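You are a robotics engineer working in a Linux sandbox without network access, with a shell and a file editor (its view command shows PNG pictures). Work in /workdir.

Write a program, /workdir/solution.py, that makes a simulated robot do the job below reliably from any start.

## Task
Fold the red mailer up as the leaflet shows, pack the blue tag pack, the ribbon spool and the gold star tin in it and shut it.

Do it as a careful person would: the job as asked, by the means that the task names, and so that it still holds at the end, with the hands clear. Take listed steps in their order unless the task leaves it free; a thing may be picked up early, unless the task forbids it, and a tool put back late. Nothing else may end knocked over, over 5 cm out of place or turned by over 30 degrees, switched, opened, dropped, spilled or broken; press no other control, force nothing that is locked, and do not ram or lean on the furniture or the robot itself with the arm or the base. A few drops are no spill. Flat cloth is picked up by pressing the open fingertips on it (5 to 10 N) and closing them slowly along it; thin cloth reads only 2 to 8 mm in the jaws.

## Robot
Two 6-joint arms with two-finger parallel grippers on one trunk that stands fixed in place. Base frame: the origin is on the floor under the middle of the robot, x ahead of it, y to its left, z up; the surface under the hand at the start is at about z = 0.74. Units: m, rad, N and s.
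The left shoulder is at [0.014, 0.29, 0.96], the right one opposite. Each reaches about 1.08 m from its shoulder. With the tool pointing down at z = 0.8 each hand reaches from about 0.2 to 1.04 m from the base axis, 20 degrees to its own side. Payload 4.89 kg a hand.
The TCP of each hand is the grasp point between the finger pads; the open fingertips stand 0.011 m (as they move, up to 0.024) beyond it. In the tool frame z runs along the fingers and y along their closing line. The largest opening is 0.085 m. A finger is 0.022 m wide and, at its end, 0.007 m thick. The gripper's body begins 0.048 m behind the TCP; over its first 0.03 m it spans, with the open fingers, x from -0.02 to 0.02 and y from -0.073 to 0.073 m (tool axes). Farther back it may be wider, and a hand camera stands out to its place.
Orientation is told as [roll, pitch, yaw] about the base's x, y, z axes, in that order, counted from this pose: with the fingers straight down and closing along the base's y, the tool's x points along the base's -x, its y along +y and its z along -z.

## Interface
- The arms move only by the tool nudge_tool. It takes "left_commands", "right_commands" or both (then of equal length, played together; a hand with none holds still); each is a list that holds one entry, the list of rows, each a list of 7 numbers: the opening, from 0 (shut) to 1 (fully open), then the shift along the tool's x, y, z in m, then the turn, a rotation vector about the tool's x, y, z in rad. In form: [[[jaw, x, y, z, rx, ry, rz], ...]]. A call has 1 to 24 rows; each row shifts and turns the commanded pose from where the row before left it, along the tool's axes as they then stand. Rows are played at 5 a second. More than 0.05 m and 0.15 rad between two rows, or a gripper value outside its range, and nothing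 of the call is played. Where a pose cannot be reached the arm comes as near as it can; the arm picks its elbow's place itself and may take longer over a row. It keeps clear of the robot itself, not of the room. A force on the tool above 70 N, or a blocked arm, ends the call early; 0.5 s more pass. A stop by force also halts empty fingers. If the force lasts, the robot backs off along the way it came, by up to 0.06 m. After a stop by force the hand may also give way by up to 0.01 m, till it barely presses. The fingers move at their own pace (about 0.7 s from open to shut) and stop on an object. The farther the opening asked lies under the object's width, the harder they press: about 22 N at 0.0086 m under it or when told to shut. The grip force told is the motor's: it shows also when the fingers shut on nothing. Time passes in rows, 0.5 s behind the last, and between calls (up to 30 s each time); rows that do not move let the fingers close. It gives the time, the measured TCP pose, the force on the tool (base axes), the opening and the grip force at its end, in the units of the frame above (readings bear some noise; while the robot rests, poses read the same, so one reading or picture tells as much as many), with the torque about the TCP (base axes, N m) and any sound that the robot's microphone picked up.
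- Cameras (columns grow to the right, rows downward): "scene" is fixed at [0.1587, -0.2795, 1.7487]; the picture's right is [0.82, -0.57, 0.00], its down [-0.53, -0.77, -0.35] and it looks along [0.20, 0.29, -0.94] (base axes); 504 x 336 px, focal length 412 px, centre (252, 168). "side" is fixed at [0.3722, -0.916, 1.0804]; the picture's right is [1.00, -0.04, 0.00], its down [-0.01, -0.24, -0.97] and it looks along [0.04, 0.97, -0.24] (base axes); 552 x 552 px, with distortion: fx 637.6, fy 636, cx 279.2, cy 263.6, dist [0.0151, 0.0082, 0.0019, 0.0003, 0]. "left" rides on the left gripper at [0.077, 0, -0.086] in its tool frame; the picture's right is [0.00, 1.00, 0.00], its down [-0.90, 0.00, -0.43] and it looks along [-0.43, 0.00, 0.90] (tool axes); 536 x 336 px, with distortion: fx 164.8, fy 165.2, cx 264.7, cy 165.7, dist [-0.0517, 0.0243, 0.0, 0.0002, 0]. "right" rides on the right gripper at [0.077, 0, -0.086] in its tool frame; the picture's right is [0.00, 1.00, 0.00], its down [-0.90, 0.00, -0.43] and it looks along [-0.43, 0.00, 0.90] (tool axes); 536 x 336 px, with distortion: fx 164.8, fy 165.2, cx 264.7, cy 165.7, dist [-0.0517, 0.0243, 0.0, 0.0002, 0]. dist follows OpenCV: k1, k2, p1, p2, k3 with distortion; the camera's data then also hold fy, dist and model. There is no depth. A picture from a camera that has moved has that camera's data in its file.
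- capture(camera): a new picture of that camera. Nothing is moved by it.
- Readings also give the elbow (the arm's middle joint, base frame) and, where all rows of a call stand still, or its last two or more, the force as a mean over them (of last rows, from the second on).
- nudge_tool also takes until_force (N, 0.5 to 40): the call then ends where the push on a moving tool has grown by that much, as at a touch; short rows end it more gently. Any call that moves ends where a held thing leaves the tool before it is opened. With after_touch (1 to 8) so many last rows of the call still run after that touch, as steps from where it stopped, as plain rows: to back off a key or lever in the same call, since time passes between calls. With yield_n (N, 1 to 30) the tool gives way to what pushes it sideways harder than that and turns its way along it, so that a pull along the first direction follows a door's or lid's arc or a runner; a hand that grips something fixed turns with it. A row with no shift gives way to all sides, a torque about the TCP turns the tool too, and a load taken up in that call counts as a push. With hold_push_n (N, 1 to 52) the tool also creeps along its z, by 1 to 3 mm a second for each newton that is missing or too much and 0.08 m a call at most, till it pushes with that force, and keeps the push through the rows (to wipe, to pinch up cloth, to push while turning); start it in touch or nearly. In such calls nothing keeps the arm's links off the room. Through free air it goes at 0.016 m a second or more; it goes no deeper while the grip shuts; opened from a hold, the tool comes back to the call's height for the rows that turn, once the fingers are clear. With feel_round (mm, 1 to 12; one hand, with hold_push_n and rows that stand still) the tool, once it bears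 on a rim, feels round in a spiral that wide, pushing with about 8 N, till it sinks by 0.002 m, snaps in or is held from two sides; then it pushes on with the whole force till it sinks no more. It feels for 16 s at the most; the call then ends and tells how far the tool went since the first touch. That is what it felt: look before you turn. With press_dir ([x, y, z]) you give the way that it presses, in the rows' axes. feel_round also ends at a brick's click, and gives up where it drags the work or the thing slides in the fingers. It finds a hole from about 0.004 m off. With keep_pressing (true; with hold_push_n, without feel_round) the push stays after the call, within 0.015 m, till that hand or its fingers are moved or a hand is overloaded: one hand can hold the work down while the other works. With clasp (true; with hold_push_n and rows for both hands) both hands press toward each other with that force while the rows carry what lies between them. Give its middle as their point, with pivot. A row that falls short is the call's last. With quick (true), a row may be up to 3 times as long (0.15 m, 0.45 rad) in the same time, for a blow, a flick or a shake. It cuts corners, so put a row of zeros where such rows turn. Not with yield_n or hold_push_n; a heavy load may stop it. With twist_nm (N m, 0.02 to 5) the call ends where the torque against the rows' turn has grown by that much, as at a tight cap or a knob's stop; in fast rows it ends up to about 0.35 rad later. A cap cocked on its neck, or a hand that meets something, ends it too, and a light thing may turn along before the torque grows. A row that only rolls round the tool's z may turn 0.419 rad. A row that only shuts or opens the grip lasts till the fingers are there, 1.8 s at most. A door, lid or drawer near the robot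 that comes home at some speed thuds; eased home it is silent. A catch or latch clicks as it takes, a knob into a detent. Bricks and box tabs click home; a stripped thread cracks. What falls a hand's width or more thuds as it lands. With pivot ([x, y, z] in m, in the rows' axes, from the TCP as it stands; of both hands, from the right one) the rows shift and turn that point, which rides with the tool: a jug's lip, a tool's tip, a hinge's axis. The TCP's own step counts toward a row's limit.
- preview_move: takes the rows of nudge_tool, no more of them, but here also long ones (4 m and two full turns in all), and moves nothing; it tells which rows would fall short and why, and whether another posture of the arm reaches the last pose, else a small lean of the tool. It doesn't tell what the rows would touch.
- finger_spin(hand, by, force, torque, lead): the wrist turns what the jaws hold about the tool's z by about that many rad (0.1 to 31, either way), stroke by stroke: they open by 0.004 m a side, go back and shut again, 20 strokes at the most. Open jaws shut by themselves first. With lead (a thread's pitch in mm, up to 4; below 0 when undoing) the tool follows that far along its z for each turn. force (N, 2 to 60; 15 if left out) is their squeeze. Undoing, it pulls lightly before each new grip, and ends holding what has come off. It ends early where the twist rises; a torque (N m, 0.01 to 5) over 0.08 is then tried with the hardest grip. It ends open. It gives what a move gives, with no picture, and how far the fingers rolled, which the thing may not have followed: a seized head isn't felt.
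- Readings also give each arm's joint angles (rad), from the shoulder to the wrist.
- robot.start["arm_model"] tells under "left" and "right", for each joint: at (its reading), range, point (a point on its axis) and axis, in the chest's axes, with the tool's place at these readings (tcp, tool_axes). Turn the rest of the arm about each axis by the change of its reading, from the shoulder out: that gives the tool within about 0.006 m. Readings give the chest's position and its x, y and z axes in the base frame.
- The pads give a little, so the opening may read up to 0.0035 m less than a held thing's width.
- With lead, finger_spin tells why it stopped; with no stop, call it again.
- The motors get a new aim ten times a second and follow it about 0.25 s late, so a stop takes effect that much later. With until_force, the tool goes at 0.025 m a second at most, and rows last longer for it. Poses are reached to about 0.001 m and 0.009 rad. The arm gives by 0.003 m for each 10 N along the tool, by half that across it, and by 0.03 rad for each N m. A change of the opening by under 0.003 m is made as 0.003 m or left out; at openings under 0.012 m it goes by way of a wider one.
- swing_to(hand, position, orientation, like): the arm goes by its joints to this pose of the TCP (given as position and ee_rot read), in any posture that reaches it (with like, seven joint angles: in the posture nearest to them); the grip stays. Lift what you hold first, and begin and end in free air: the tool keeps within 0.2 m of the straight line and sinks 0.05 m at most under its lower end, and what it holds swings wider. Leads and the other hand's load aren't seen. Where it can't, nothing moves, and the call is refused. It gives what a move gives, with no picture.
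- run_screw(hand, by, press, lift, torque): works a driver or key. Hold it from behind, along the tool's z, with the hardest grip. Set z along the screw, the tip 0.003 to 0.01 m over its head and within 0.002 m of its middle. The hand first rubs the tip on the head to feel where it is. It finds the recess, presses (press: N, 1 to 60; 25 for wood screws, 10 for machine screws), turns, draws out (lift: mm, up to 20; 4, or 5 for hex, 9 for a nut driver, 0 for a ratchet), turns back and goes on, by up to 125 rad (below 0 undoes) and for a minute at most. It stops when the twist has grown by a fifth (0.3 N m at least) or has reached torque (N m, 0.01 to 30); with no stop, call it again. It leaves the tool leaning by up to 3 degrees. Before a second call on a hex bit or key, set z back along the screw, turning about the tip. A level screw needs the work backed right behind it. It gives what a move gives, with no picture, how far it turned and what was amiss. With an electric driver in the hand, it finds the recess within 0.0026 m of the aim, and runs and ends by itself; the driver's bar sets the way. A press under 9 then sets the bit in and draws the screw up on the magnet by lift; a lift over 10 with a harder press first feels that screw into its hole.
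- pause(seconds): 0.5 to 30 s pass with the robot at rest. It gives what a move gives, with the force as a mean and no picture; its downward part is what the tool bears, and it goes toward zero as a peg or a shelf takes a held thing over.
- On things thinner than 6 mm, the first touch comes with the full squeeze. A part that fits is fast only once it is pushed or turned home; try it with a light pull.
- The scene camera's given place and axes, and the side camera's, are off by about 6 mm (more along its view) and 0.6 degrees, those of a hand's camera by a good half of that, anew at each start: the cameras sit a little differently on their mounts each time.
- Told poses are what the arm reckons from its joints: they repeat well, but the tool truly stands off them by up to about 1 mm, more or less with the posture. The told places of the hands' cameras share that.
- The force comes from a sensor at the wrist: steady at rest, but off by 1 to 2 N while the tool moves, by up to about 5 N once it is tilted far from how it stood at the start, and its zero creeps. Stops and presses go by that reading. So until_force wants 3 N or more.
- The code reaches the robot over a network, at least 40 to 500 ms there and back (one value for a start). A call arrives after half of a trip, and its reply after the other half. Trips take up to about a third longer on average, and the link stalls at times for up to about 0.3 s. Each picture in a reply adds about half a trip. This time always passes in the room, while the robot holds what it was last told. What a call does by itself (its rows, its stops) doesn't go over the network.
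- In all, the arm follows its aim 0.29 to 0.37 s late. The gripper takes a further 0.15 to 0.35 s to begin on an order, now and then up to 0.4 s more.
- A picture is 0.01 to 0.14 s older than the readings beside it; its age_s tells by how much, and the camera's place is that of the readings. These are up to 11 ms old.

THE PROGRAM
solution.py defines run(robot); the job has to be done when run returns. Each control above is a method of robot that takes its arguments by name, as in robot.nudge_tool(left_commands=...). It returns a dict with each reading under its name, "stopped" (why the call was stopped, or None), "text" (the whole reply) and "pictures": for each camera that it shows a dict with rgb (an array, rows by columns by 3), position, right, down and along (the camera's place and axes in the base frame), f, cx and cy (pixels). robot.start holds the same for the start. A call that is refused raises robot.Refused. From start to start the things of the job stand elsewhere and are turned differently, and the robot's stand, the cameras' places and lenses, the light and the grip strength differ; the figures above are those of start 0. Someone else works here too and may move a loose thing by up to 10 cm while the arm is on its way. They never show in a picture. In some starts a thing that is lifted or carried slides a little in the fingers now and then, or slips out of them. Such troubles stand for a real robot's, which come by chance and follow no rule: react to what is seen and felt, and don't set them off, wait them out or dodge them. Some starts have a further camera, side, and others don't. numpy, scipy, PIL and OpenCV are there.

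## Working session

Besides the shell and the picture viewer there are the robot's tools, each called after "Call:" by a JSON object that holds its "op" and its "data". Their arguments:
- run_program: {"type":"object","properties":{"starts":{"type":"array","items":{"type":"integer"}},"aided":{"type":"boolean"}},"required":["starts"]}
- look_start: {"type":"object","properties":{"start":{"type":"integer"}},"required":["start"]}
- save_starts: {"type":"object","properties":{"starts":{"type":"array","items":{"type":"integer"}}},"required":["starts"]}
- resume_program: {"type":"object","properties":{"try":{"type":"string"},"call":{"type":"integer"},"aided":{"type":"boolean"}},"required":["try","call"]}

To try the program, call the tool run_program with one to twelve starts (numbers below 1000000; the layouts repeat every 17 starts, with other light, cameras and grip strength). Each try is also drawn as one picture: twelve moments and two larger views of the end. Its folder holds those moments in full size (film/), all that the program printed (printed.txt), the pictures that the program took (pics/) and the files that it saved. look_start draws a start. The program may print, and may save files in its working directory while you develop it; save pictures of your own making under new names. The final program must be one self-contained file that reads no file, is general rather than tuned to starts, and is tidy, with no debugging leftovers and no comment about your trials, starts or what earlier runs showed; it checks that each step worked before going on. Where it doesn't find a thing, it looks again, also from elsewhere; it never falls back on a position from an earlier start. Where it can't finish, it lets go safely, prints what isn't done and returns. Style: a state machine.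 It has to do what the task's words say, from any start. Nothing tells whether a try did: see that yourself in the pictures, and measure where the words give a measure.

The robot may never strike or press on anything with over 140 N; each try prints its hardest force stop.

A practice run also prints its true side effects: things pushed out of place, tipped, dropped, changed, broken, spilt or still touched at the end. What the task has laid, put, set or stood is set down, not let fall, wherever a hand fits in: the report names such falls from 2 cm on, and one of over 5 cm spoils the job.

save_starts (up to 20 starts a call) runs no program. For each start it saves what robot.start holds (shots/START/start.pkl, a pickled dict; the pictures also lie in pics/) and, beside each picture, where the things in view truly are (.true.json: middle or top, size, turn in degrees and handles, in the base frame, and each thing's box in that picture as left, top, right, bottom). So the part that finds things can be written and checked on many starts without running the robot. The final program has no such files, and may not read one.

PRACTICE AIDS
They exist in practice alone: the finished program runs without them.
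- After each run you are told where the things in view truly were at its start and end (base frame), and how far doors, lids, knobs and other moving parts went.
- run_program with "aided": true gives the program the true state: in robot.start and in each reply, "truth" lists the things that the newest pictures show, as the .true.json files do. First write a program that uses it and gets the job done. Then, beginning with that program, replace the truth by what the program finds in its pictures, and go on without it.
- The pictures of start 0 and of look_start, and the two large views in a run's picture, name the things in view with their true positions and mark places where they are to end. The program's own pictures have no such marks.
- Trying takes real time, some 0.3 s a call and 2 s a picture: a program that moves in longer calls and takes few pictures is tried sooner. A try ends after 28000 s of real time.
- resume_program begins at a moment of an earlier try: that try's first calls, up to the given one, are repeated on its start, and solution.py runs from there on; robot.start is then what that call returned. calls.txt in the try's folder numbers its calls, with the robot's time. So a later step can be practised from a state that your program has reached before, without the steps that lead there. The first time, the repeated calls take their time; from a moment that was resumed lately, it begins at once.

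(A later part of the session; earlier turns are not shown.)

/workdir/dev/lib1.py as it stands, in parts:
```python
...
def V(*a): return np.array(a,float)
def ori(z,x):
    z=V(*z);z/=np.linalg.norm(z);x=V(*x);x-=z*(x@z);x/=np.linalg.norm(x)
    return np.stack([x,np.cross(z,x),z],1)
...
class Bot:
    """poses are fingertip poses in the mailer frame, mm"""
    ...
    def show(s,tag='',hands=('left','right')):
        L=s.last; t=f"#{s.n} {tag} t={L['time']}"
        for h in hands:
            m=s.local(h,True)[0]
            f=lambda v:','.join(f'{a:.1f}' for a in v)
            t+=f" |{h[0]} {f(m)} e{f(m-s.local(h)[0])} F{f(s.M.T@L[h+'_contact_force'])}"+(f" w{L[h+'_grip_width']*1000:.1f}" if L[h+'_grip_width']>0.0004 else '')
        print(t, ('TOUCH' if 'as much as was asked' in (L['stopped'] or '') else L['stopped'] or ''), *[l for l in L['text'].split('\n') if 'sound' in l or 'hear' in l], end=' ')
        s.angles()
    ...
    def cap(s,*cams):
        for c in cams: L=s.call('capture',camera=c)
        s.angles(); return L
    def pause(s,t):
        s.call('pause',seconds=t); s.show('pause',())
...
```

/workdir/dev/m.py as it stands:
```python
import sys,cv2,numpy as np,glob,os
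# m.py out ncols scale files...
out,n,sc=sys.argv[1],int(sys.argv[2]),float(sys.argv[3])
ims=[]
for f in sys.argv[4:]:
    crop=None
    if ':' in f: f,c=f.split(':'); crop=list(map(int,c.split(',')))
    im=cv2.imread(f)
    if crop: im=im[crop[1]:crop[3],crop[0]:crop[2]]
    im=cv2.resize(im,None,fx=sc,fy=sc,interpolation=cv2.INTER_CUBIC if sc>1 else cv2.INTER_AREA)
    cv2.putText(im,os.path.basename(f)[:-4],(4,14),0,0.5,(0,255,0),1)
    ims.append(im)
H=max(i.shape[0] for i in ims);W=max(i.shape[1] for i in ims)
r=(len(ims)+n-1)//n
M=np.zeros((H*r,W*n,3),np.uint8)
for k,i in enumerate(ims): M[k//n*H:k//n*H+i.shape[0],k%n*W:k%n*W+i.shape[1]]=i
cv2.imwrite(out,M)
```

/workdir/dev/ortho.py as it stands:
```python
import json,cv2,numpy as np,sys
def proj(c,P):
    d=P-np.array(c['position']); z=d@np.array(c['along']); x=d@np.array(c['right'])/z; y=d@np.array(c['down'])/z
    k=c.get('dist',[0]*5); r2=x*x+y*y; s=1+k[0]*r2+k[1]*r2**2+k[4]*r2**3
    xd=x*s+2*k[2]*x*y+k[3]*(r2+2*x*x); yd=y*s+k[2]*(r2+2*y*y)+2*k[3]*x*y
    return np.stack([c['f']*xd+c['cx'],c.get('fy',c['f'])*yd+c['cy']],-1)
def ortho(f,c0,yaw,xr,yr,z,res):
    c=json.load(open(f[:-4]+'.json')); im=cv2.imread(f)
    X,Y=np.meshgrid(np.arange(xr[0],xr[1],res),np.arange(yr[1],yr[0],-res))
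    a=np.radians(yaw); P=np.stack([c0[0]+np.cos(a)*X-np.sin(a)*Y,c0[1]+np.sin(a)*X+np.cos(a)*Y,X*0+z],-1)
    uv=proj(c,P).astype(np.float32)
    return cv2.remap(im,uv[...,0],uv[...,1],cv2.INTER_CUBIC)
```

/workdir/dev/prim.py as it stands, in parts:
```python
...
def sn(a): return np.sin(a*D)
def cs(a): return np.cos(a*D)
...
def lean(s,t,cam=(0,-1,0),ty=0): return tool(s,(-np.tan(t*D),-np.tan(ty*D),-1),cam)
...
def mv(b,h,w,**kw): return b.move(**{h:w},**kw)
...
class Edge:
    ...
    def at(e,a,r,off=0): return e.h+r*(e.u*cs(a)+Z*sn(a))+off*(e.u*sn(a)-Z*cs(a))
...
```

Call:
{"op": "resume_program", "data": {"try": "022_start9", "call": 86, "aided": true}}

```text
start 9: the program ran to its end; ended at 216 s after 12 calls; force stops 1, the hardest at 70 N; side effects: gift mailer is still touched; gift mailer left side is still touched; gift mailer left inner is still touched; picture: runs/024_start9/film.png
truly, at the start (base frame, m): red mailer middle [0.441, 0.099, 0.741], turned -81.0 degrees; blue tag pack middle [0.577, -0.21, 0.756], turned -80.0 degrees; red mailer inside top [0.445, 0.1, 0.743], turned -81.0 degrees; ribbon spool middle [0.399, -0.24, 0.756], turned -80.0 degrees; gold star tin middle [0.488, -0.225, 0.756], turned -80.0 degrees; red mailer back wall middle [0.538, 0.115, 0.741], turned to -0.0 degrees (shut 90.0, open 0.0); red mailer left back ear middle [0.518, 0.231, 0.741], turned to 0.0 degrees (shut 90.0, open 0.0); red mailer lid middle [0.633, 0.131, 0.741], turned to -0.0 degrees (shut 90.0, open 0.0); red mailer left lid wing middle [0.616, 0.239, 0.741], turned to 0.0 degrees (shut 90.0, open 0.0); red mailer left outer wall middle [0.42, 0.227, 0.741], turned to 0.0 degrees (shut 90.0, open 0.0); red mailer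 right back ear middle [0.556, -0.001, 0.741], turned to 0.0 degrees (shut 90.0, open 0.0); red mailer right lid wing middle [0.651, 0.023, 0.741], turned to 0.0 degrees (shut 90.0, open 0.0); red mailer left wall top middle [0.414, 0.267, 0.741], turned to 0.0 degrees (shut 90.0, open 0.0); goods board middle [0.488, -0.225, 0.744], turned -80.0 degrees; red mailer tuck flap middle [0.725, 0.146, 0.741], turned to -0.0 degrees (shut 90.0, open 0.0); red mailer right outer wall middle [0.463, -0.029, 0.741], turned to 0.0 degrees (shut 90.0, open 0.0)
truly, at the end (base frame, m): red mailer middle [0.626, 0.133, 0.741], turned -89.0 degrees; blue tag pack middle [0.577, -0.21, 0.756], turned -80.0 degrees; red mailer inside top [0.63, 0.134, 0.743], turned -89.0 degrees; ribbon spool middle [0.399, -0.24, 0.756], turned -80.0 degrees; gold star tin middle [0.488, -0.225, 0.756], turned -80.0 degrees; red mailer left wall top middle [0.624, 0.226, 0.818], turned to 17.1 degrees (shut 90.0, open 0.0); red mailer left inner wall middle [0.625, 0.196, 0.799], turned to 110.5 degrees (shut 90.0, open 0.0); red mailer left outer wall middle [0.624, 0.227, 0.778], turned to 89.7 degrees (shut 90.0, open 0.0); red mailer left front ear middle [0.578, 0.223, 0.784], turned to 89.7 degrees (shut 90.0, open 0.0); red mailer right front ear middle [0.581, 0.043, 0.784], turned to 91.3 degrees (shut 90.0, open 0.0); red mailer left back ear middle [0.673, 0.224, 0.784], turned to 89.4 degrees (shut 90.0, open 0.0); red mailer right back ear middle [0.676, 0.041, 0.784], turned to 83.9 degrees (shut 90.0, open 0.0); red mailer right outer wall middle [0.628, 0.003, 0.742], turned to 0.1 degrees (shut 90.0, open 0.0); red mailer front wall middle [0.553, 0.132, 0.776], turned to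 71.7 degrees (shut 90.0, open 0.0); red mailer back wall middle [0.701, 0.135, 0.776], turned to 68.4 degrees (shut 90.0, open 0.0); red mailer right wall top middle [0.629, -0.036, 0.742], turned to -0.0 degrees (shut 90.0, open 0.0)
truly, parts that move: red mailer back wall turns from 90 (shut) to 0 (open) degrees: -0 at the start, -0 to 68.4 on the way, 68.4 at the end; red mailer left back ear turns from 90 (shut) to 0 (open) degrees: 0 at the start, 0 to 98.3 on the way, 89.4 at the end; red mailer lid turns from 90 (shut) to 0 (open) degrees: -0 at the start, -0 to -0 on the way, -0 at the end; red mailer left lid wing turns from 90 (shut) to 0 (open) degrees: 0 at the start, 0 to 0 on the way, 0 at the end; red mailer left outer wall turns from 90 (shut) to 0 (open) degrees: 0 at the start, 0 to 93.2 on the way, 89.7 at the end; red mailer right back ear turns from 90 (shut) to 0 (open) degrees: 0 at the start, 0 to 84 on the way, 83.9 at the end; red mailer right lid wing turns from 90 (shut) to 0 (open) degrees: 0 at the start, 0 to 0 on the way, 0 at the end; red mailer left wall top turns from 90 (shut) to 0 (open) degrees: 0 at the start, -3.8 to 17.1 on the way, 17.1 at the end
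#87 let t=200.2 |l -93.8,-0.0,128.9 e0.0,0.0,0.0 F-1.4,-0.5,0.5 w25.9 stopped in row 1 (right hand): the force on the tool passed its limit at 70 N (the readings are from after the stop); the commanded pose is now the measured one >> F=72 B=68 RBe=84 LBe=87 RFe=91 LFe=89 Lo=72 Lt=3 Li=27 @0,1,1 y-89
#88 out t=203.4 |l -223.6,-0.3,62.6 e-0.2,-0.3,0.8 F-1.6,1.4,0.3 w64.3  >> F=72 B=68 RBe=84 LBe=87 RFe=91 LFe=89 Lo=38 Lt=1 Li=23 @0,2,1 y-89
#89 in t=205.7 |l -118.7,-0.5,64.6 e-0.3,-0.5,0.8 F-2.0,1.7,0.3 w64.3  >> F=72 B=68 RBe=84 LBe=87 RFe=91 LFe=89 Lo=84 Lt=2 Li=24 @0,2,2 y-89
#90 outer t=207.5 |l -78.4,-0.7,85.5 e-0.1,-0.7,0.7 F-2.8,2.0,0.1 w61.1  >> F=72 B=68 RBe=84 LBe=98 RFe=91 LFe=100 Lo=93 Lt=6 Li=34 @1,1,1 y-89
>> 
#92 r110 t=209.7 |l -72.6,-0.2,61.3 e0.1,-0.2,1.1 F-0.7,1.2,2.7 w49.3  >> F=72 B=68 RBe=84 LBe=98 RFe=91 LFe=100 Lo=93 Lt=14 Li=92 @1,2,1 y-89
#93 r122 t=211.1 |l -73.7,-0.1,54.9 e-0.4,-0.1,1.5 F0.0,0.4,3.4 w46.4  >> F=72 B=68 RBe=84 LBe=96 RFe=91 LFe=98 Lo=92 Lt=12 Li=106 @1,2,1 y-89
#94 r135 t=212.6 |l -73.9,0.2,53.4 e2.1,0.2,6.7 F2.2,-0.2,15.2 w41.3  >> F=72 B=68 RBe=84 LBe=93 RFe=91 LFe=94 Lo=91 Lt=14 Li=110 @1,2,1 y-89
#95 r147 t=214.1 |l -74.9,0.4,52.3 e4.1,0.4,12.3 F6.5,-3.6,27.6 w38.4  >> F=72 B=68 RBe=84 LBe=89 RFe=91 LFe=90 Lo=90 Lt=17 Li=109 @1,2,1 y-89
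#96 r157 t=215.5 |l -76.4,0.7,51.7 e5.6,0.7,15.5 F13.2,-4.8,34.2 w37.8  >> F=72 B=68 RBe=84 LBe=89 RFe=91 LFe=90 Lo=90 Lt=17 Li=110 @0,2,1 y-89
>>
```

```bash
cd /workdir && ls runs/003_start9/pics runs/004_start9/pics runs/002_start0/pics | head -80; cat runs/024_start9/calls.txt | tail -14
```

```text
runs/002_start0/pics:
000_left.json
000_left.png
000_right.json
000_right.png
000_scene.json
000_scene.png
000_side.json
000_side.png
003_left.json
003_left.png
006_left.json
006_left.png
008_left.json
008_left.png
010_left.json
010_left.png
012_left.json
012_left.png
015_left.json
015_left.png
017_left.json
017_left.png
019_left.json
019_left.png
023_left.json
023_left.png
025_left.json
025_left.png
026_side.json
026_side.png

runs/003_start9/pics:
000_left.json
000_left.png
000_right.json
000_right.png
000_scene.json
000_scene.png
000_side.json
000_side.png
007_side.json
007_side.png
008_scene.json
008_scene.png
011_side.json
011_side.png
016_side.json
016_side.png
021_side.json
021_side.png
025_side.json
025_side.png
028_side.json
028_side.png
033_side.json
033_side.png

runs/004_start9/pics:
000_left.json
000_left.png
000_right.json
000_right.png
000_scene.json
000_scene.png
000_side.json
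000_side.png
85 195.9 s nudge_tool
86 199.1 s nudge_tool
87 200.2 s nudge_tool
88 203.4 s nudge_tool
89 205.7 s nudge_tool
90 207.5 s nudge_tool
91 207.6 s capture
92 209.7 s nudge_tool
93 211.1 s nudge_tool
94 212.6 s nudge_tool
95 214.1 s nudge_tool
96 215.5 s nudge_tool
97 215.6 s capture
98 215.7 s capture
```

```bash
cd /workdir && ls runs/024_start9/pics; python3 - <<'E'
import sys; sys.path.insert(0,'dev')
from ortho import *
ims=[ortho(f'runs/002_start0/pics/{k}_left.png',(0,0),0,(0,1),(0,1),0,1) for k in ()]
import json
t=[t for t in json.load(open('shots/0/pics/000_scene.true.json'))['things'] if t['name']=='red mailer'][0]; print(t)
ims=[ortho(f'runs/002_start0/pics/{k}_left.png',t['centre'],t['yaw'],(-.26,.26),(-.15,.33),0.743,0.0008) for k in ('003','008','012','017')]
cv2.imwrite('tmp/b.png',np.vstack([np.hstack(ims[:2]),np.hstack(ims[2:])]))
E
python3 dev/m.py tmp/a.png 1 2 $(ls runs/024_start9/pics/*right.png|tail -1)
```

```text
118_side.json
118_side.png
125_side.json
125_side.png
126_right.json
126_right.png
{'name': 'red mailer', 'centre': [0.33, 0.094, 0.741], 'size': [0.186, 0.123, 0.003], 'yaw': -75.0, 'tilt': 0, 'foot_top_z': [0.74, 0.743], 'box': [178, 119, 263, 195]}
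```

View /workdir/tmp/b.png

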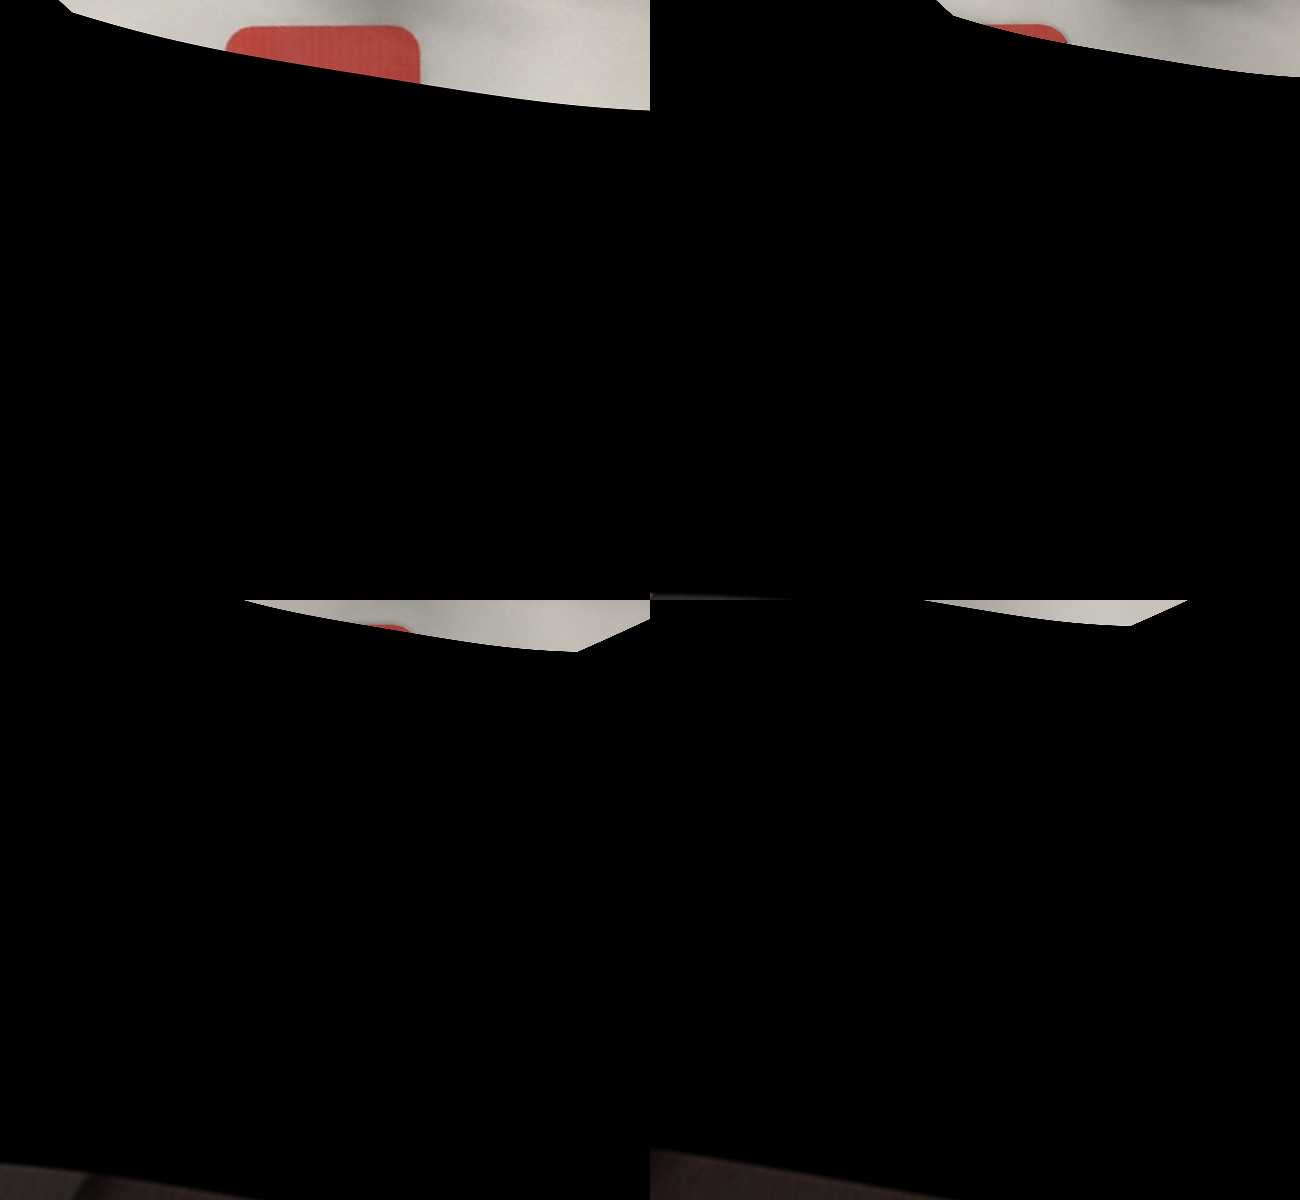

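View /workdir/tmp/a.png

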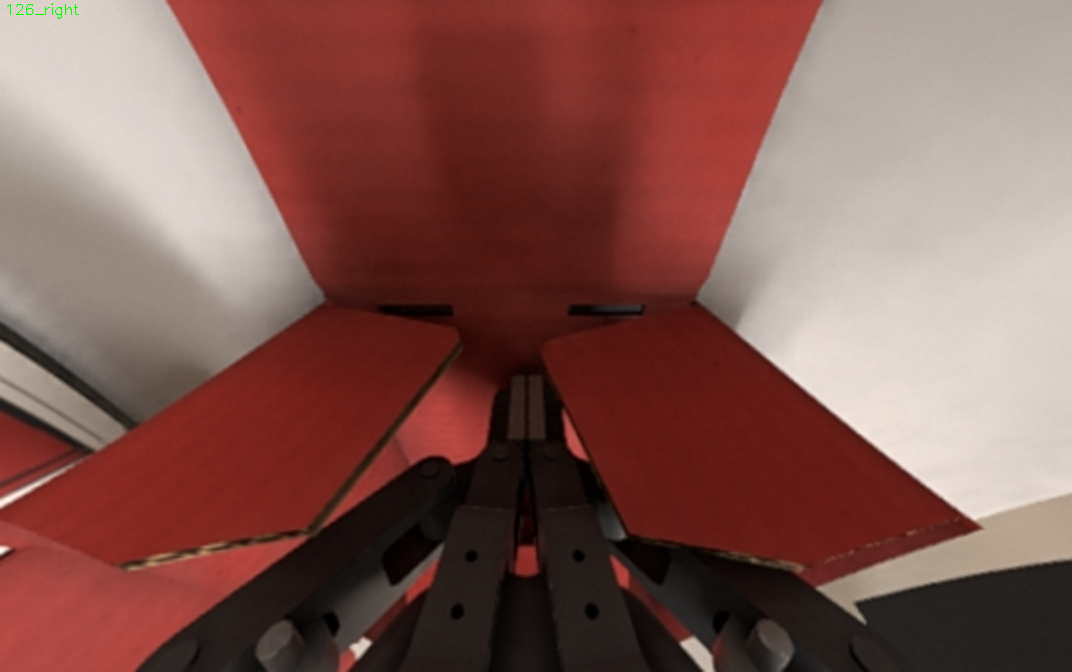

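```bash
cd /workdir && python3 - <<'E'
import sys,glob; sys.path.insert(0,'dev')
from ortho import *
import json
ims=[]
for n,c in ((9,'left'),(9,'side'),(5,'left'),(12,'left')):
    t=[t for t in json.load(open(f'shots/{n}/pics/000_scene.true.json'))['things'] if t['name']=='red mailer'][0]
    im=ortho(f'shots/{n}/pics/000_{c}.png',t['centre'],t['yaw'],(-.26,.26),(-.15,.33),0.743,0.0008); ims.append(im)
cv2.imwrite('tmp/b.png',np.vstack([np.hstack(ims[:2]),np.hstack(ims[2:])]))
E
```

```text
(no output)
```

View /workdir/tmp/b.png

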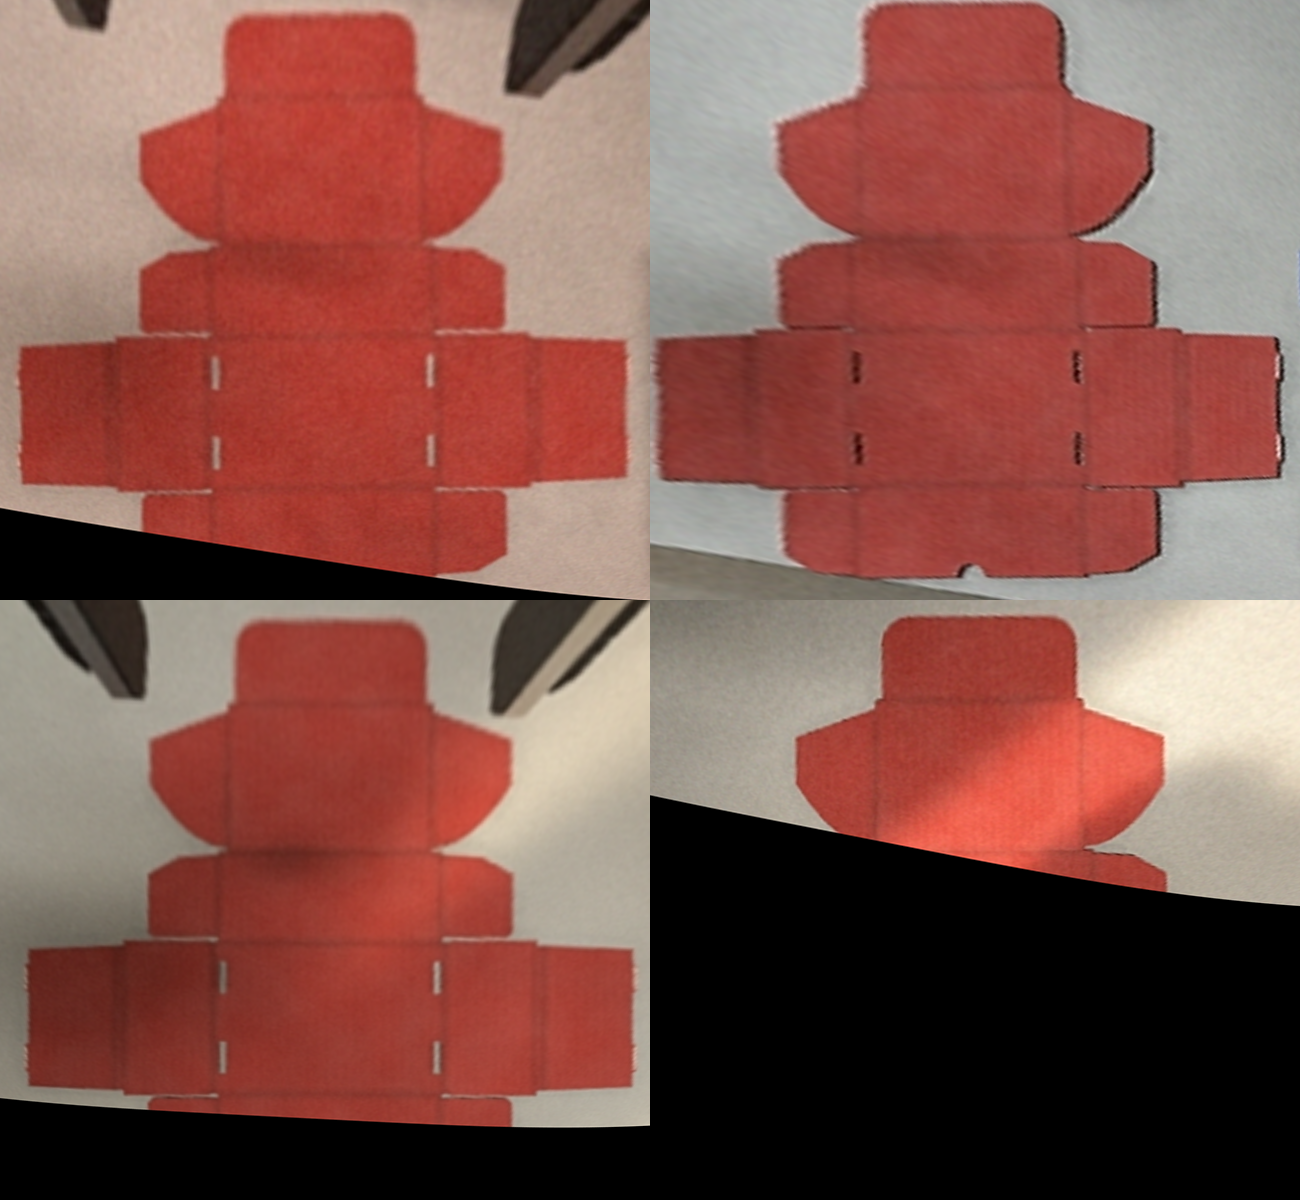

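```bash
cd /workdir
cat > dev/e15.py <<'E'
def run(robot):
    b=Bot(robot,(21,43)); s=1; h='right'
    e=Edge((s*35,-61.5,0),(0,-1,0),72.4,(s,0,0))
    j=0.2; R=ori((0,sn(20),-cs(20)),(s,0,0)); out=V(0,-cs(20),-sn(20))
    pt=lambda a:(e.at(a,60,1.5)-out*j*42.5,R,j)
    def free(): mv(b,h,[pt(a) for a in (125,110,95,80,68)],tag='free')
    b.pause(20); free()
    for top,w in ((138,30),(148,3),(158,3),(168,3)):
        mv(b,h,[pt(a) for a in (80,95,110,125,top-5,top)],tag='over%d'%top); b.pause(w); b.cap('side'); free()
    b.pause(20)
E
cat dev/lib1.py dev/prim.py dev/e15.py > solution.py
```

```text
(no output)
```

Call:
{"op": "resume_program", "data": {"try": "021_start9", "call": 43, "aided": true}}

```text
start 9: the program ran to its end; ended at 192 s after 19 calls; force stops 0; side effects: gift mailer is still touched; picture: runs/025_start9/film.png
truly, at the start (base frame, m): red mailer middle [0.441, 0.099, 0.741], turned -81.0 degrees; blue tag pack middle [0.577, -0.21, 0.756], turned -80.0 degrees; red mailer inside top [0.445, 0.1, 0.743], turned -81.0 degrees; ribbon spool middle [0.399, -0.24, 0.756], turned -80.0 degrees; gold star tin middle [0.488, -0.225, 0.756], turned -80.0 degrees; red mailer back wall middle [0.538, 0.115, 0.741], turned to -0.0 degrees (shut 90.0, open 0.0); red mailer left back ear middle [0.518, 0.231, 0.741], turned to 0.0 degrees (shut 90.0, open 0.0); red mailer lid middle [0.633, 0.131, 0.741], turned to -0.0 degrees (shut 90.0, open 0.0); red mailer left lid wing middle [0.616, 0.239, 0.741], turned to 0.0 degrees (shut 90.0, open 0.0); red mailer left outer wall middle [0.42, 0.227, 0.741], turned to 0.0 degrees (shut 90.0, open 0.0); red mailer right back ear middle [0.556, -0.001, 0.741], turned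 to 0.0 degrees (shut 90.0, open 0.0); red mailer right lid wing middle [0.651, 0.023, 0.741], turned to 0.0 degrees (shut 90.0, open 0.0); red mailer left wall top middle [0.414, 0.267, 0.741], turned to 0.0 degrees (shut 90.0, open 0.0); goods board middle [0.488, -0.225, 0.744], turned -80.0 degrees; red mailer tuck flap middle [0.725, 0.146, 0.741], turned to -0.0 degrees (shut 90.0, open 0.0); red mailer right outer wall middle [0.463, -0.029, 0.741], turned to 0.0 degrees (shut 90.0, open 0.0)
truly, at the end (base frame, m): red mailer middle [0.624, 0.133, 0.741], turned -89.0 degrees; blue tag pack middle [0.577, -0.21, 0.756], turned -80.0 degrees; red mailer inside top [0.628, 0.133, 0.743], turned -89.0 degrees; ribbon spool middle [0.399, -0.24, 0.756], turned -80.0 degrees; gold star tin middle [0.488, -0.225, 0.756], turned -80.0 degrees; red mailer back wall middle [0.696, 0.133, 0.777], turned to 74.7 degrees (shut 90.0, open 0.0); red mailer front wall middle [0.565, 0.132, 0.778], turned to 94.1 degrees (shut 90.0, open 0.0); red mailer right front ear middle [0.549, 0.02, 0.778], turned to -39.3 degrees (shut 90.0, open 0.0); red mailer left back ear middle [0.694, 0.251, 0.775], turned to -0.6 degrees (shut 90.0, open 0.0); red mailer left outer wall middle [0.623, 0.263, 0.741], turned to 0.0 degrees (shut 90.0, open 0.0); red mailer lid middle [0.72, 0.134, 0.87], turned to 1.1 degrees (shut 90.0, open 0.0); red mailer left front ear middle [0.547, 0.243, 0.778], turned to -39.3 degrees (shut 90.0, open 0.0); red mailer right back ear middle [0.697, 0.016, 0.775], turned to -0.7 degrees (shut 90.0, open 0.0); red mailer right outer wall middle [0.626, 0.003, 0.742], turned to 0.0 degrees (shut 90.0, open 0.0); red mailer left wall top middle [0.623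, 0.302, 0.742], turned to 0.0 degrees (shut 90.0, open 0.0); red mailer left lid wing middle [0.719, 0.243, 0.87], turned to 0.0 degrees (shut 90.0, open 0.0)
truly, parts that move: red mailer back wall turns from 90 (shut) to 0 (open) degrees: -0 at the start, -0 to 134.7 on the way, 74.7 at the end; red mailer left back ear turns from 90 (shut) to 0 (open) degrees: 0 at the start, -0.6 to 0 on the way, -0.6 at the end; red mailer lid turns from 90 (shut) to 0 (open) degrees: -0 at the start, -0 to 9.1 on the way, 1.1 at the end; red mailer left lid wing turns from 90 (shut) to 0 (open) degrees: 0 at the start, 0 to 0 on the way, 0 at the end; red mailer left outer wall turns from 90 (shut) to 0 (open) degrees: 0 at the start, 0 to 0 on the way, 0 at the end; red mailer right back ear turns from 90 (shut) to 0 (open) degrees: 0 at the start, -0.8 to 0 on the way, -0.7 at the end; red mailer right lid wing turns from 90 (shut) to 0 (open) degrees: 0 at the start, -1.1 to 1.4 on the way, 1.3 at the end; red mailer left wall top turns from 90 (shut) to 0 (open) degrees: 0 at the start, 0 to 0 on the way, 0 at the end
#44 pause t=114.1  >> F=134 B=75 lid=1 Rw=1 RBe=-1 LBe=-1 @-1,3,1 y-89
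#45 free t=116.0 |r 34.8,-77.7,60.3 e-0.2,-0.3,0.8 F0.7,0.4,0.0 w17.3  >> F=77 B=75 lid=1 RBe=-1 LBe=-1 @-1,3,1 y-89
#46 over138 t=117.8 |r 34.8,-10.1,46.3 e-0.2,-0.2,0.7 F0.5,-1.3,2.8 w17.3  >> F=134 B=75 lid=1 Rw=1 RBe=-1 LBe=-1 @-1,3,1 y-89
#47 pause t=148.3  >> 
>> 
#49 free t=150.3 |r 34.4,-77.6,59.9 e-0.6,-0.2,0.4 F-0.0,-0.1,0.6 w17.3  >> F=77 B=75 lid=1 RBe=-1 LBe=-1 @-1,3,1 y-89
#50 over148 t=152.1 |r 34.7,-4.8,41.1 e-0.3,-1.3,3.6 F0.7,-6.3,7.5 w17.9  >> F=141 B=75 lid=1 Rw=1 RBe=-1 LBe=-1 RFe=-11 LFe=-11 @-1,3,1 y-89
#51 pause t=155.7  >> F=142 B=75 lid=1 Rw=1 RBe=-1 LBe=-1 RFe=-14 LFe=-14 @-1,3,1 y-89
>> 
#53 free t=157.4 |r 34.9,-77.4,59.6 e-0.1,-0.0,0.1 F0.3,0.3,0.2 w17.3  >> F=77 B=75 lid=1 RBe=-1 LBe=-1 @-1,3,1 y-89
#54 over158 t=159.2 |r 34.4,-1.7,36.2 e-0.6,-3.3,7.9 F2.0,-9.5,16.4 w17.9  >> F=146 B=75 lid=1 Rw=1 RBe=-1 LBe=-1 RFe=-24 LFe=-24 @-1,3,1 y-89
#55 pause t=162.8  >> F=151 B=75 lid=1 Rw=1 RBe=-1 LBe=-1 RFe=-44 LFe=-44 @-1,3,1 y-89
>> 
#57 free t=164.5 |r 34.8,-77.6,60.4 e-0.2,-0.2,0.9 F0.6,0.5,0.4 w17.3  >> F=77 B=75 lid=1 RBe=-1 LBe=-1 RFe=-19 LFe=-19 @-1,3,1 y-89
#58 over168 t=166.4 |r 34.4,1.7,27.3 e-0.6,-3.1,8.9 F3.0,-10.1,14.8 w17.9  >> F=157 B=75 lid=1 Rw=1 RBe=-1 LBe=-1 RFe=-59 LFe=-59 @-1,3,1 y-89
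#59 pause t=169.9  >> F=160 B=75 lid=1 Rw=1 RBe=-1 LBe=-1 RFe=-74 LFe=-74 @-1,3,1 y-89
>> 
#61 free t=171.9 |r 35.0,-78.1,60.3 e-0.0,-0.7,0.8 F0.6,0.5,0.6 w17.3  >> F=94 B=75 lid=1 RBe=-1 LBe=-1 RFe=-39 LFe=-39 @-1,3,1 y-89
#62 pause t=192.4  >>
```

```bash
cd /workdir && cat > dev/e15.py <<'E'
def run(robot):
    b=Bot(robot,(21,43)); s=1; h='right'
    e=Edge((s*35,-61.5,0),(0,-1,0),72.4,(s,0,0))
    j=0.2; R=ori((0,sn(20),-cs(20)),(s,0,0)); out=V(0,-cs(20),-sn(20))
    pt=lambda a,r=60:(e.at(a,r,1.5)-out*j*42.5,R,j)
    def free(a0=125): mv(b,h,[pt(a) for a in range(a0,89,-8)]+[pt(90,95)],step=10,tag='free')
    free(); b.pause(10)
    def over(top,w): mv(b,h,[pt(68,95),pt(68)]+[pt(a) for a in (80,95,110,125,top-5,top) if a<=top],tag='over%d'%top,quiet=True); b.show('over',(h,)); b.pause(w)
    over(138,30); free()
    over(144,30); free(); b.pause(10)
    mv(b,h,[pt(68,95),pt(68),pt(55)],tag='pull'); mv(b,h,[pt(68),pt(68,95)],step=10,tag='free')
    mv(b,h,[pt(68),pt(80),pt(92)],tag='push'); mv(b,h,[pt(85),pt(85,95)],step=10,tag='free')
E
cat dev/lib1.py dev/prim.py dev/e15.py > solution.py
```

```text
(no output)
```

Call:
{"op": "resume_program", "data": {"try": "021_start9", "call": 43, "aided": true}}

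```text
start 9: the program ran to its end; ended at 194 s after 13 calls; force stops 0; side effects: gift mailer is still touched; picture: runs/026_start9/film.png
truly, at the start (base frame, m): red mailer middle [0.441, 0.099, 0.741], turned -81.0 degrees; blue tag pack middle [0.577, -0.21, 0.756], turned -80.0 degrees; red mailer inside top [0.445, 0.1, 0.743], turned -81.0 degrees; ribbon spool middle [0.399, -0.24, 0.756], turned -80.0 degrees; gold star tin middle [0.488, -0.225, 0.756], turned -80.0 degrees; red mailer back wall middle [0.538, 0.115, 0.741], turned to -0.0 degrees (shut 90.0, open 0.0); red mailer left back ear middle [0.518, 0.231, 0.741], turned to 0.0 degrees (shut 90.0, open 0.0); red mailer lid middle [0.633, 0.131, 0.741], turned to -0.0 degrees (shut 90.0, open 0.0); red mailer left lid wing middle [0.616, 0.239, 0.741], turned to 0.0 degrees (shut 90.0, open 0.0); red mailer left outer wall middle [0.42, 0.227, 0.741], turned to 0.0 degrees (shut 90.0, open 0.0); red mailer right back ear middle [0.556, -0.001, 0.741], turned to 0.0 degrees (shut 90.0, open 0.0); red mailer right lid wing middle [0.651, 0.023, 0.741], turned to 0.0 degrees (shut 90.0, open 0.0); red mailer left wall top middle [0.414, 0.267, 0.741], turned to 0.0 degrees (shut 90.0, open 0.0); goods board middle [0.488, -0.225, 0.744], turned -80.0 degrees; red mailer tuck flap middle [0.725, 0.146, 0.741], turned to -0.0 degrees (shut 90.0, open 0.0); red mailer right outer wall middle [0.463, -0.029, 0.741], turned to 0.0 degrees (shut 90.0, open 0.0)
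truly, at the end (base frame, m): red mailer middle [0.624, 0.133, 0.741], turned -89.0 degrees; blue tag pack middle [0.577, -0.21, 0.756], turned -80.0 degrees; red mailer inside top [0.628, 0.133, 0.743], turned -89.0 degrees; ribbon spool middle [0.399, -0.24, 0.756], turned -80.0 degrees; gold star tin middle [0.488, -0.225, 0.756], turned -80.0 degrees; red mailer back wall middle [0.696, 0.133, 0.777], turned to 74.6 degrees (shut 90.0, open 0.0); red mailer front wall middle [0.558, 0.132, 0.777], turned to 82.4 degrees (shut 90.0, open 0.0); red mailer left back ear middle [0.694, 0.251, 0.775], turned to -0.6 degrees (shut 90.0, open 0.0); red mailer left outer wall middle [0.623, 0.263, 0.742], turned to 0.0 degrees (shut 90.0, open 0.0); red mailer right front ear middle [0.559, 0.014, 0.776], turned to -1.0 degrees (shut 90.0, open 0.0); red mailer lid middle [0.72, 0.134, 0.87], turned to 1.1 degrees (shut 90.0, open 0.0); red mailer left front ear middle [0.557, 0.249, 0.776], turned to -1.0 degrees (shut 90.0, open 0.0); red mailer right back ear middle [0.697, 0.016, 0.775], turned to -0.7 degrees (shut 90.0, open 0.0); red mailer right outer wall middle [0.626, 0.003, 0.742], turned to 0.0 degrees (shut 90.0, open 0.0); red mailer left wall top middle [0.623, 0.302, 0.742], turned to 0.0 degrees (shut 90.0, open 0.0); red mailer left lid wing middle [0.719, 0.243, 0.87], turned to 0.0 degrees (shut 90.0, open 0.0)
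truly, parts that move: red mailer back wall turns from 90 (shut) to 0 (open) degrees: -0 at the start, -0 to 74.7 on the way, 74.6 at the end; red mailer left back ear turns from 90 (shut) to 0 (open) degrees: 0 at the start, -0.6 to 0 on the way, -0.6 at the end; red mailer lid turns from 90 (shut) to 0 (open) degrees: -0 at the start, -0 to 1.2 on the way, 1.1 at the end; red mailer left lid wing turns from 90 (shut) to 0 (open) degrees: 0 at the start, 0 to 0 on the way, 0 at the end; red mailer left outer wall turns from 90 (shut) to 0 (open) degrees: 0 at the start, 0 to 0 on the way, 0 at the end; red mailer right back ear turns from 90 (shut) to 0 (open) degrees: 0 at the start, -0.7 to 0 on the way, -0.7 at the end; red mailer right lid wing turns from 90 (shut) to 0 (open) degrees: 0 at the start, 0 to 1.4 on the way, 1.3 at the end; red mailer left wall top turns from 90 (shut) to 0 (open) degrees: 0 at the start, 0 to 0 on the way, 0 at the end
#44 free t=96.2 |r 34.4,-55.1,100.0 e-0.6,-0.1,0.6 F-0.0,-0.2,-0.1 w17.3  >> F=79 B=75 lid=1 Rw=1 RBe=-1 LBe=-1 @-1,3,1 y-89
#45 pause t=106.8  >> 
#46 over t=109.1 |r 34.8,-10.4,47.0 e-0.2,-0.5,1.4 F-1.0,-2.1,1.5 w17.6  >> F=133 B=75 lid=1 Rw=1 RBe=-1 LBe=-1 @-1,3,1 y-89
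#47 pause t=139.6  >> 
#48 free t=142.4 |r 34.8,-55.1,100.0 e-0.2,-0.1,0.6 F-0.2,-0.6,-0.4 w17.3  >> F=79 B=75 lid=1 Rw=1 RBe=-1 LBe=-1 @-1,3,1 y-89
#49 over t=144.7 |r 34.4,-7.0,42.9 e-0.6,-1.2,2.0 F-0.4,-4.5,4.7 w17.6  >> F=138 B=75 lid=1 Rw=1 RBe=-1 LBe=-1 RFe=-6 LFe=-6 @-1,3,1 y-89
#50 pause t=175.2  >> F=138 B=75 lid=1 Rw=1 RBe=-1 LBe=-1 RFe=-7 LFe=-7 @-1,3,1 y-89
#51 free t=177.9 |r 34.1,-55.2,100.2 e-0.9,-0.2,0.8 F0.4,0.2,-0.4 w17.3  >> F=82 B=75 lid=1 Rw=1 RBe=-1 LBe=-1 RFe=-1 LFe=-1 @-1,3,1 y-89
#52 pause t=188.4  >> 
#53 pull t=189.7 |r 35.1,-89.3,60.4 e0.1,-0.1,7.7 F5.5,-2.5,14.9 w17.6  >> F=78 B=75 lid=1 Rw=1 RBe=-1 LBe=-1 RFe=-1 LFe=-1 @-1,3,1 y-89
#54 free t=191.5 |r 34.7,-90.4,92.6 e-0.3,0.1,0.6 F-0.3,0.2,0.3 w17.3  >> F=82 B=75 lid=1 Rw=1 RBe=-1 LBe=-1 RFe=-1 LFe=-1 @-1,3,1 y-89
#55 push t=192.8 |r 34.5,-52.5,64.7 e-0.5,0.4,0.3 F0.2,-1.0,0.9 w17.3  >> F=106 B=75 lid=1 RBe=-1 LBe=-1 RFe=-1 LFe=-1 @-1,3,1 y-89
#56 free t=194.4 |r 35.0,-63.2,99.8 e-0.0,0.0,0.9 F0.0,0.4,0.0 w17.3  >> F=82 B=75 lid=1 Rw=1 RBe=-1 LBe=-1 RFe=-1 LFe=-1 @-1,3,1 y-89
```

```bash
cd /workdir
cat > dev/e16.py <<'E'
def run(robot):
    b=Bot(robot,(26,56)); s=1; h='right'; f=-1; R=lean(s,47)
    mv(b,h,[((60,-70,130),),((200,-40,125),R,0),((180,-50,40),)],quiet=True)
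    def pt(t,gap=0):
        w=np.interp(t,[0,60,150],[82,82,78]); up=V(0,f*cs(w),sn(w)); inn=V(0,-f*sn(w),cs(w)); X=V(s,0,0)
        n=X*sn(t)-inn*cs(t)
        return (V(s*89.9,f*61.5,1.5)+15*up+42*(X*cs(t)+inn*sn(t))+n*(1.5+11*abs(n[1])+3*abs(n[0])+gap),R,0)
    mv(b,h,[(pt(0,12)[0]+V(s*45,0,12),R,0),pt(0,12)]+[pt(t) for t in range(0,61,15)],tag='ear60')
    for t in (75,90,105,120,135): mv(b,h,[pt(t)],tag='ear%d'%t)
    b.pause(4)
    for t in (120,100,80,60): mv(b,h,[pt(t)],tag='back%d'%t)
    mv(b,h,[pt(t) for t in (80,100,120,135,145)],tag='ear145'); b.pause(4)
    for t in (120,100,80,60): mv(b,h,[pt(t)],tag='back%d'%t)
E
cat dev/lib1.py dev/prim.py dev/e16.py > solution.py
```

```text
(no output)
```

Call:
{"op": "resume_program", "data": {"try": "026_start9", "call": 56, "aided": true}}

```text
start 9: the program ran to its end; ended at 224 s after 18 calls; force stops 0; side effects: gift mailer is still touched; picture: runs/027_start9/film.png
truly, at the start (base frame, m): red mailer middle [0.441, 0.099, 0.741], turned -81.0 degrees; blue tag pack middle [0.577, -0.21, 0.756], turned -80.0 degrees; red mailer inside top [0.445, 0.1, 0.743], turned -81.0 degrees; ribbon spool middle [0.399, -0.24, 0.756], turned -80.0 degrees; gold star tin middle [0.488, -0.225, 0.756], turned -80.0 degrees; red mailer back wall middle [0.538, 0.115, 0.741], turned to -0.0 degrees (shut 90.0, open 0.0); red mailer left back ear middle [0.518, 0.231, 0.741], turned to 0.0 degrees (shut 90.0, open 0.0); red mailer lid middle [0.633, 0.131, 0.741], turned to -0.0 degrees (shut 90.0, open 0.0); red mailer left lid wing middle [0.616, 0.239, 0.741], turned to 0.0 degrees (shut 90.0, open 0.0); red mailer left outer wall middle [0.42, 0.227, 0.741], turned to 0.0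 degrees (shut 90.0, open 0.0); red mailer right back ear middle [0.556, -0.001, 0.741], turned to 0.0 degrees (shut 90.0, open 0.0); red mailer right lid wing middle [0.651, 0.023, 0.741], turned to 0.0 degrees (shut 90.0, open 0.0); red mailer left wall top middle [0.414, 0.267, 0.741], turned to 0.0 degrees (shut 90.0, open 0.0); goods board middle [0.488, -0.225, 0.744], turned -80.0 degrees; red mailer tuck flap middle [0.725, 0.146, 0.741], turned to -0.0 degrees (shut 90.0, open 0.0); red mailer right outer wall middle [0.463, -0.029, 0.741], turned to 0.0 degrees (shut 90.0, open 0.0)
truly, at the end (base frame, m): red mailer middle [0.624, 0.133, 0.741], turned -89.0 degrees; blue tag pack middle [0.577, -0.21, 0.756], turned -80.0 degrees; red mailer inside top [0.628, 0.133, 0.743], turned -89.0 degrees; ribbon spool middle [0.399, -0.24, 0.756], turned -80.0 degrees; gold star tin middle [0.488, -0.225, 0.756], turned -80.0 degrees; red mailer right front ear middle [0.581, 0.041, 0.783], turned to 86.7 degrees (shut 90.0, open 0.0); red mailer right outer wall middle [0.626, 0.003, 0.742], turned to 0.0 degrees (shut 90.0, open 0.0); red mailer back wall middle [0.696, 0.133, 0.777], turned to 74.6 degrees (shut 90.0, open 0.0); red mailer right wall top middle [0.626, -0.037, 0.742], turned to -0.0 degrees (shut 90.0, open 0.0); red mailer right inner wall middle [0.627, -0.077, 0.742], turned to 0.1 degrees (shut 90.0, open 0.0); red mailer front wall middle [0.553, 0.132, 0.776], turned to 74.6 degrees (shut 90.0, open 0.0); red mailer right back ear middle [0.697, 0.016, 0.775], turned to -0.7 degrees (shut 90.0, open 0.0); red mailer left back ear middle [0.694, 0.251, 0.775], turned to -0.6 degrees (shut 90.0, open 0.0); red mailer left outer wall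 middle [0.623, 0.263, 0.741], turned to 0.0 degrees (shut 90.0, open 0.0); red mailer lid middle [0.72, 0.134, 0.87], turned to 1.1 degrees (shut 90.0, open 0.0); red mailer left front ear middle [0.552, 0.249, 0.775], turned to -1.0 degrees (shut 90.0, open 0.0)
truly, parts that move: red mailer back wall turns from 90 (shut) to 0 (open) degrees: -0 at the start, -0 to 74.7 on the way, 74.6 at the end; red mailer left back ear turns from 90 (shut) to 0 (open) degrees: 0 at the start, -0.6 to 0 on the way, -0.6 at the end; red mailer lid turns from 90 (shut) to 0 (open) degrees: -0 at the start, -0 to 1.2 on the way, 1.1 at the end; red mailer left lid wing turns from 90 (shut) to 0 (open) degrees: 0 at the start, 0 to 0 on the way, 0 at the end; red mailer left outer wall turns from 90 (shut) to 0 (open) degrees: 0 at the start, 0 to 0 on the way, 0 at the end; red mailer right back ear turns from 90 (shut) to 0 (open) degrees: 0 at the start, -0.7 to 0 on the way, -0.7 at the end; red mailer right lid wing turns from 90 (shut) to 0 (open) degrees: 0 at the start, 0 to 1.4 on the way, 1.3 at the end; red mailer left wall top turns from 90 (shut) to 0 (open) degrees: 0 at the start, 0 to 0 on the way, 0 at the end
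#58 ear60 t=201.4 |r 119.1,-32.7,21.4 e-0.1,-0.4,0.6 F-1.9,-1.8,-0.7  >> F=85 B=75 lid=1 RBe=-1 LBe=-1 RFe=56 LFe=-1 @-1,3,1 y-89
#59 ear75 t=203.1 |r 107.3,-26.3,22.8 e-0.4,-0.8,0.7 F-0.4,-0.2,0.3  >> F=84 B=75 lid=1 Rw=1 RBe=-1 LBe=-1 RFe=73 LFe=-1 @-1,3,1 y-89
#60 ear90 t=203.9 |r 94.1,-23.1,23.8 e-0.3,-0.6,0.7 F-0.0,-0.1,0.3  >> F=84 B=75 lid=1 Rw=1 RBe=-1 LBe=-1 RFe=90 LFe=-1 @-1,3,1 y-89
#61 ear105 t=204.8 |r 85.6,-22.4,24.0 e-0.4,-0.1,0.4 F0.1,-0.0,0.3  >> F=84 B=75 lid=1 Rw=1 RBe=-1 LBe=-1 RFe=107 LFe=-1 @-1,3,1 y-89
#62 ear120 t=205.7 |r 77.1,-23.9,24.9 e-0.1,-0.0,1.0 F-0.3,0.3,0.5  >> F=82 B=75 lid=1 Rw=1 RBe=-1 LBe=-1 RFe=124 LFe=-1 @-1,3,1 y-89
#63 ear135 t=206.5 |r 68.0,-27.7,24.4 e-0.1,-0.1,0.8 F-0.4,1.4,0.9  >> F=80 B=75 lid=1 Rw=1 RBe=-1 LBe=-1 RFe=139 LFe=-1 @-1,3,1 y-89
#64 pause t=211.1  >> F=80 B=75 lid=1 RBe=-1 LBe=-1 RFe=139 LFe=-1 @-1,3,1 y-89
#65 back120 t=211.9 |r 76.6,-24.7,24.8 e-0.5,-0.8,1.0 F-2.1,0.1,0.8  >> F=77 B=75 lid=1 Rw=1 RBe=-1 LBe=-1 RFe=123 LFe=-1 @-1,3,1 y-89
#66 back100 t=212.8 |r 88.3,-22.7,24.4 e-0.5,-0.5,0.9 F-1.8,-0.2,-0.2  >> F=76 B=75 lid=1 Rw=1 RBe=-1 LBe=-1 RFe=101 LFe=-1 @-1,3,1 y-89
#67 back80 t=213.6 |r 102.0,-24.5,23.4 e-1.4,-0.4,0.9 F-2.7,0.4,0.5  >> F=76 B=75 lid=1 Rw=1 RBe=-1 LBe=-1 RFe=80 LFe=-1 @-1,3,1 y-89
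#68 back60 t=214.5 |r 117.9,-32.6,22.0 e-1.2,-0.3,1.3 F-2.0,0.1,0.5  >> F=76 B=75 lid=1 RBe=-1 LBe=-1 RFe=80 LFe=-1 @-1,3,1 y-89
#69 ear145 t=216.1 |r 61.9,-31.5,24.1 e-0.5,-0.1,1.0 F-0.9,1.1,0.4  >> F=76 B=75 lid=1 RBe=-1 LBe=-1 RFe=148 LFe=-1 @-1,3,1 y-89
#70 pause t=220.7  >> F=76 B=75 lid=1 RBe=-1 LBe=-1 RFe=147 LFe=-1 @-1,3,1 y-89
#71 back120 t=221.5 |r 76.2,-24.2,24.4 e-0.9,-0.3,0.6 F-2.2,-0.1,0.1  >> F=75 B=75 lid=1 Rw=1 RBe=-1 LBe=-1 RFe=122 LFe=-1 @-1,3,1 y-89
#72 back100 t=222.4 |r 88.2,-22.5,24.0 e-0.6,-0.3,0.5 F-2.6,0.6,-0.1  >> F=75 B=75 lid=1 Rw=1 RBe=-1 LBe=-1 RFe=102 LFe=-1 @-1,3,1 y-89
#73 back80 t=223.2 |r 102.7,-24.6,23.2 e-0.7,-0.5,0.7 F-2.1,0.1,-0.4  >> F=75 B=75 lid=1 Rw=1 RBe=-1 LBe=-1 RFe=87 LFe=-1 @-1,3,1 y-89
#74 back60 t=224.1 |r 118.1,-32.4,21.3 e-1.0,-0.1,0.6 F-2.3,0.3,0.2  >> F=75 B=75 lid=1 RBe=-1 LBe=-1 RFe=87 LFe=-1 @-1,3,1 y-89
```

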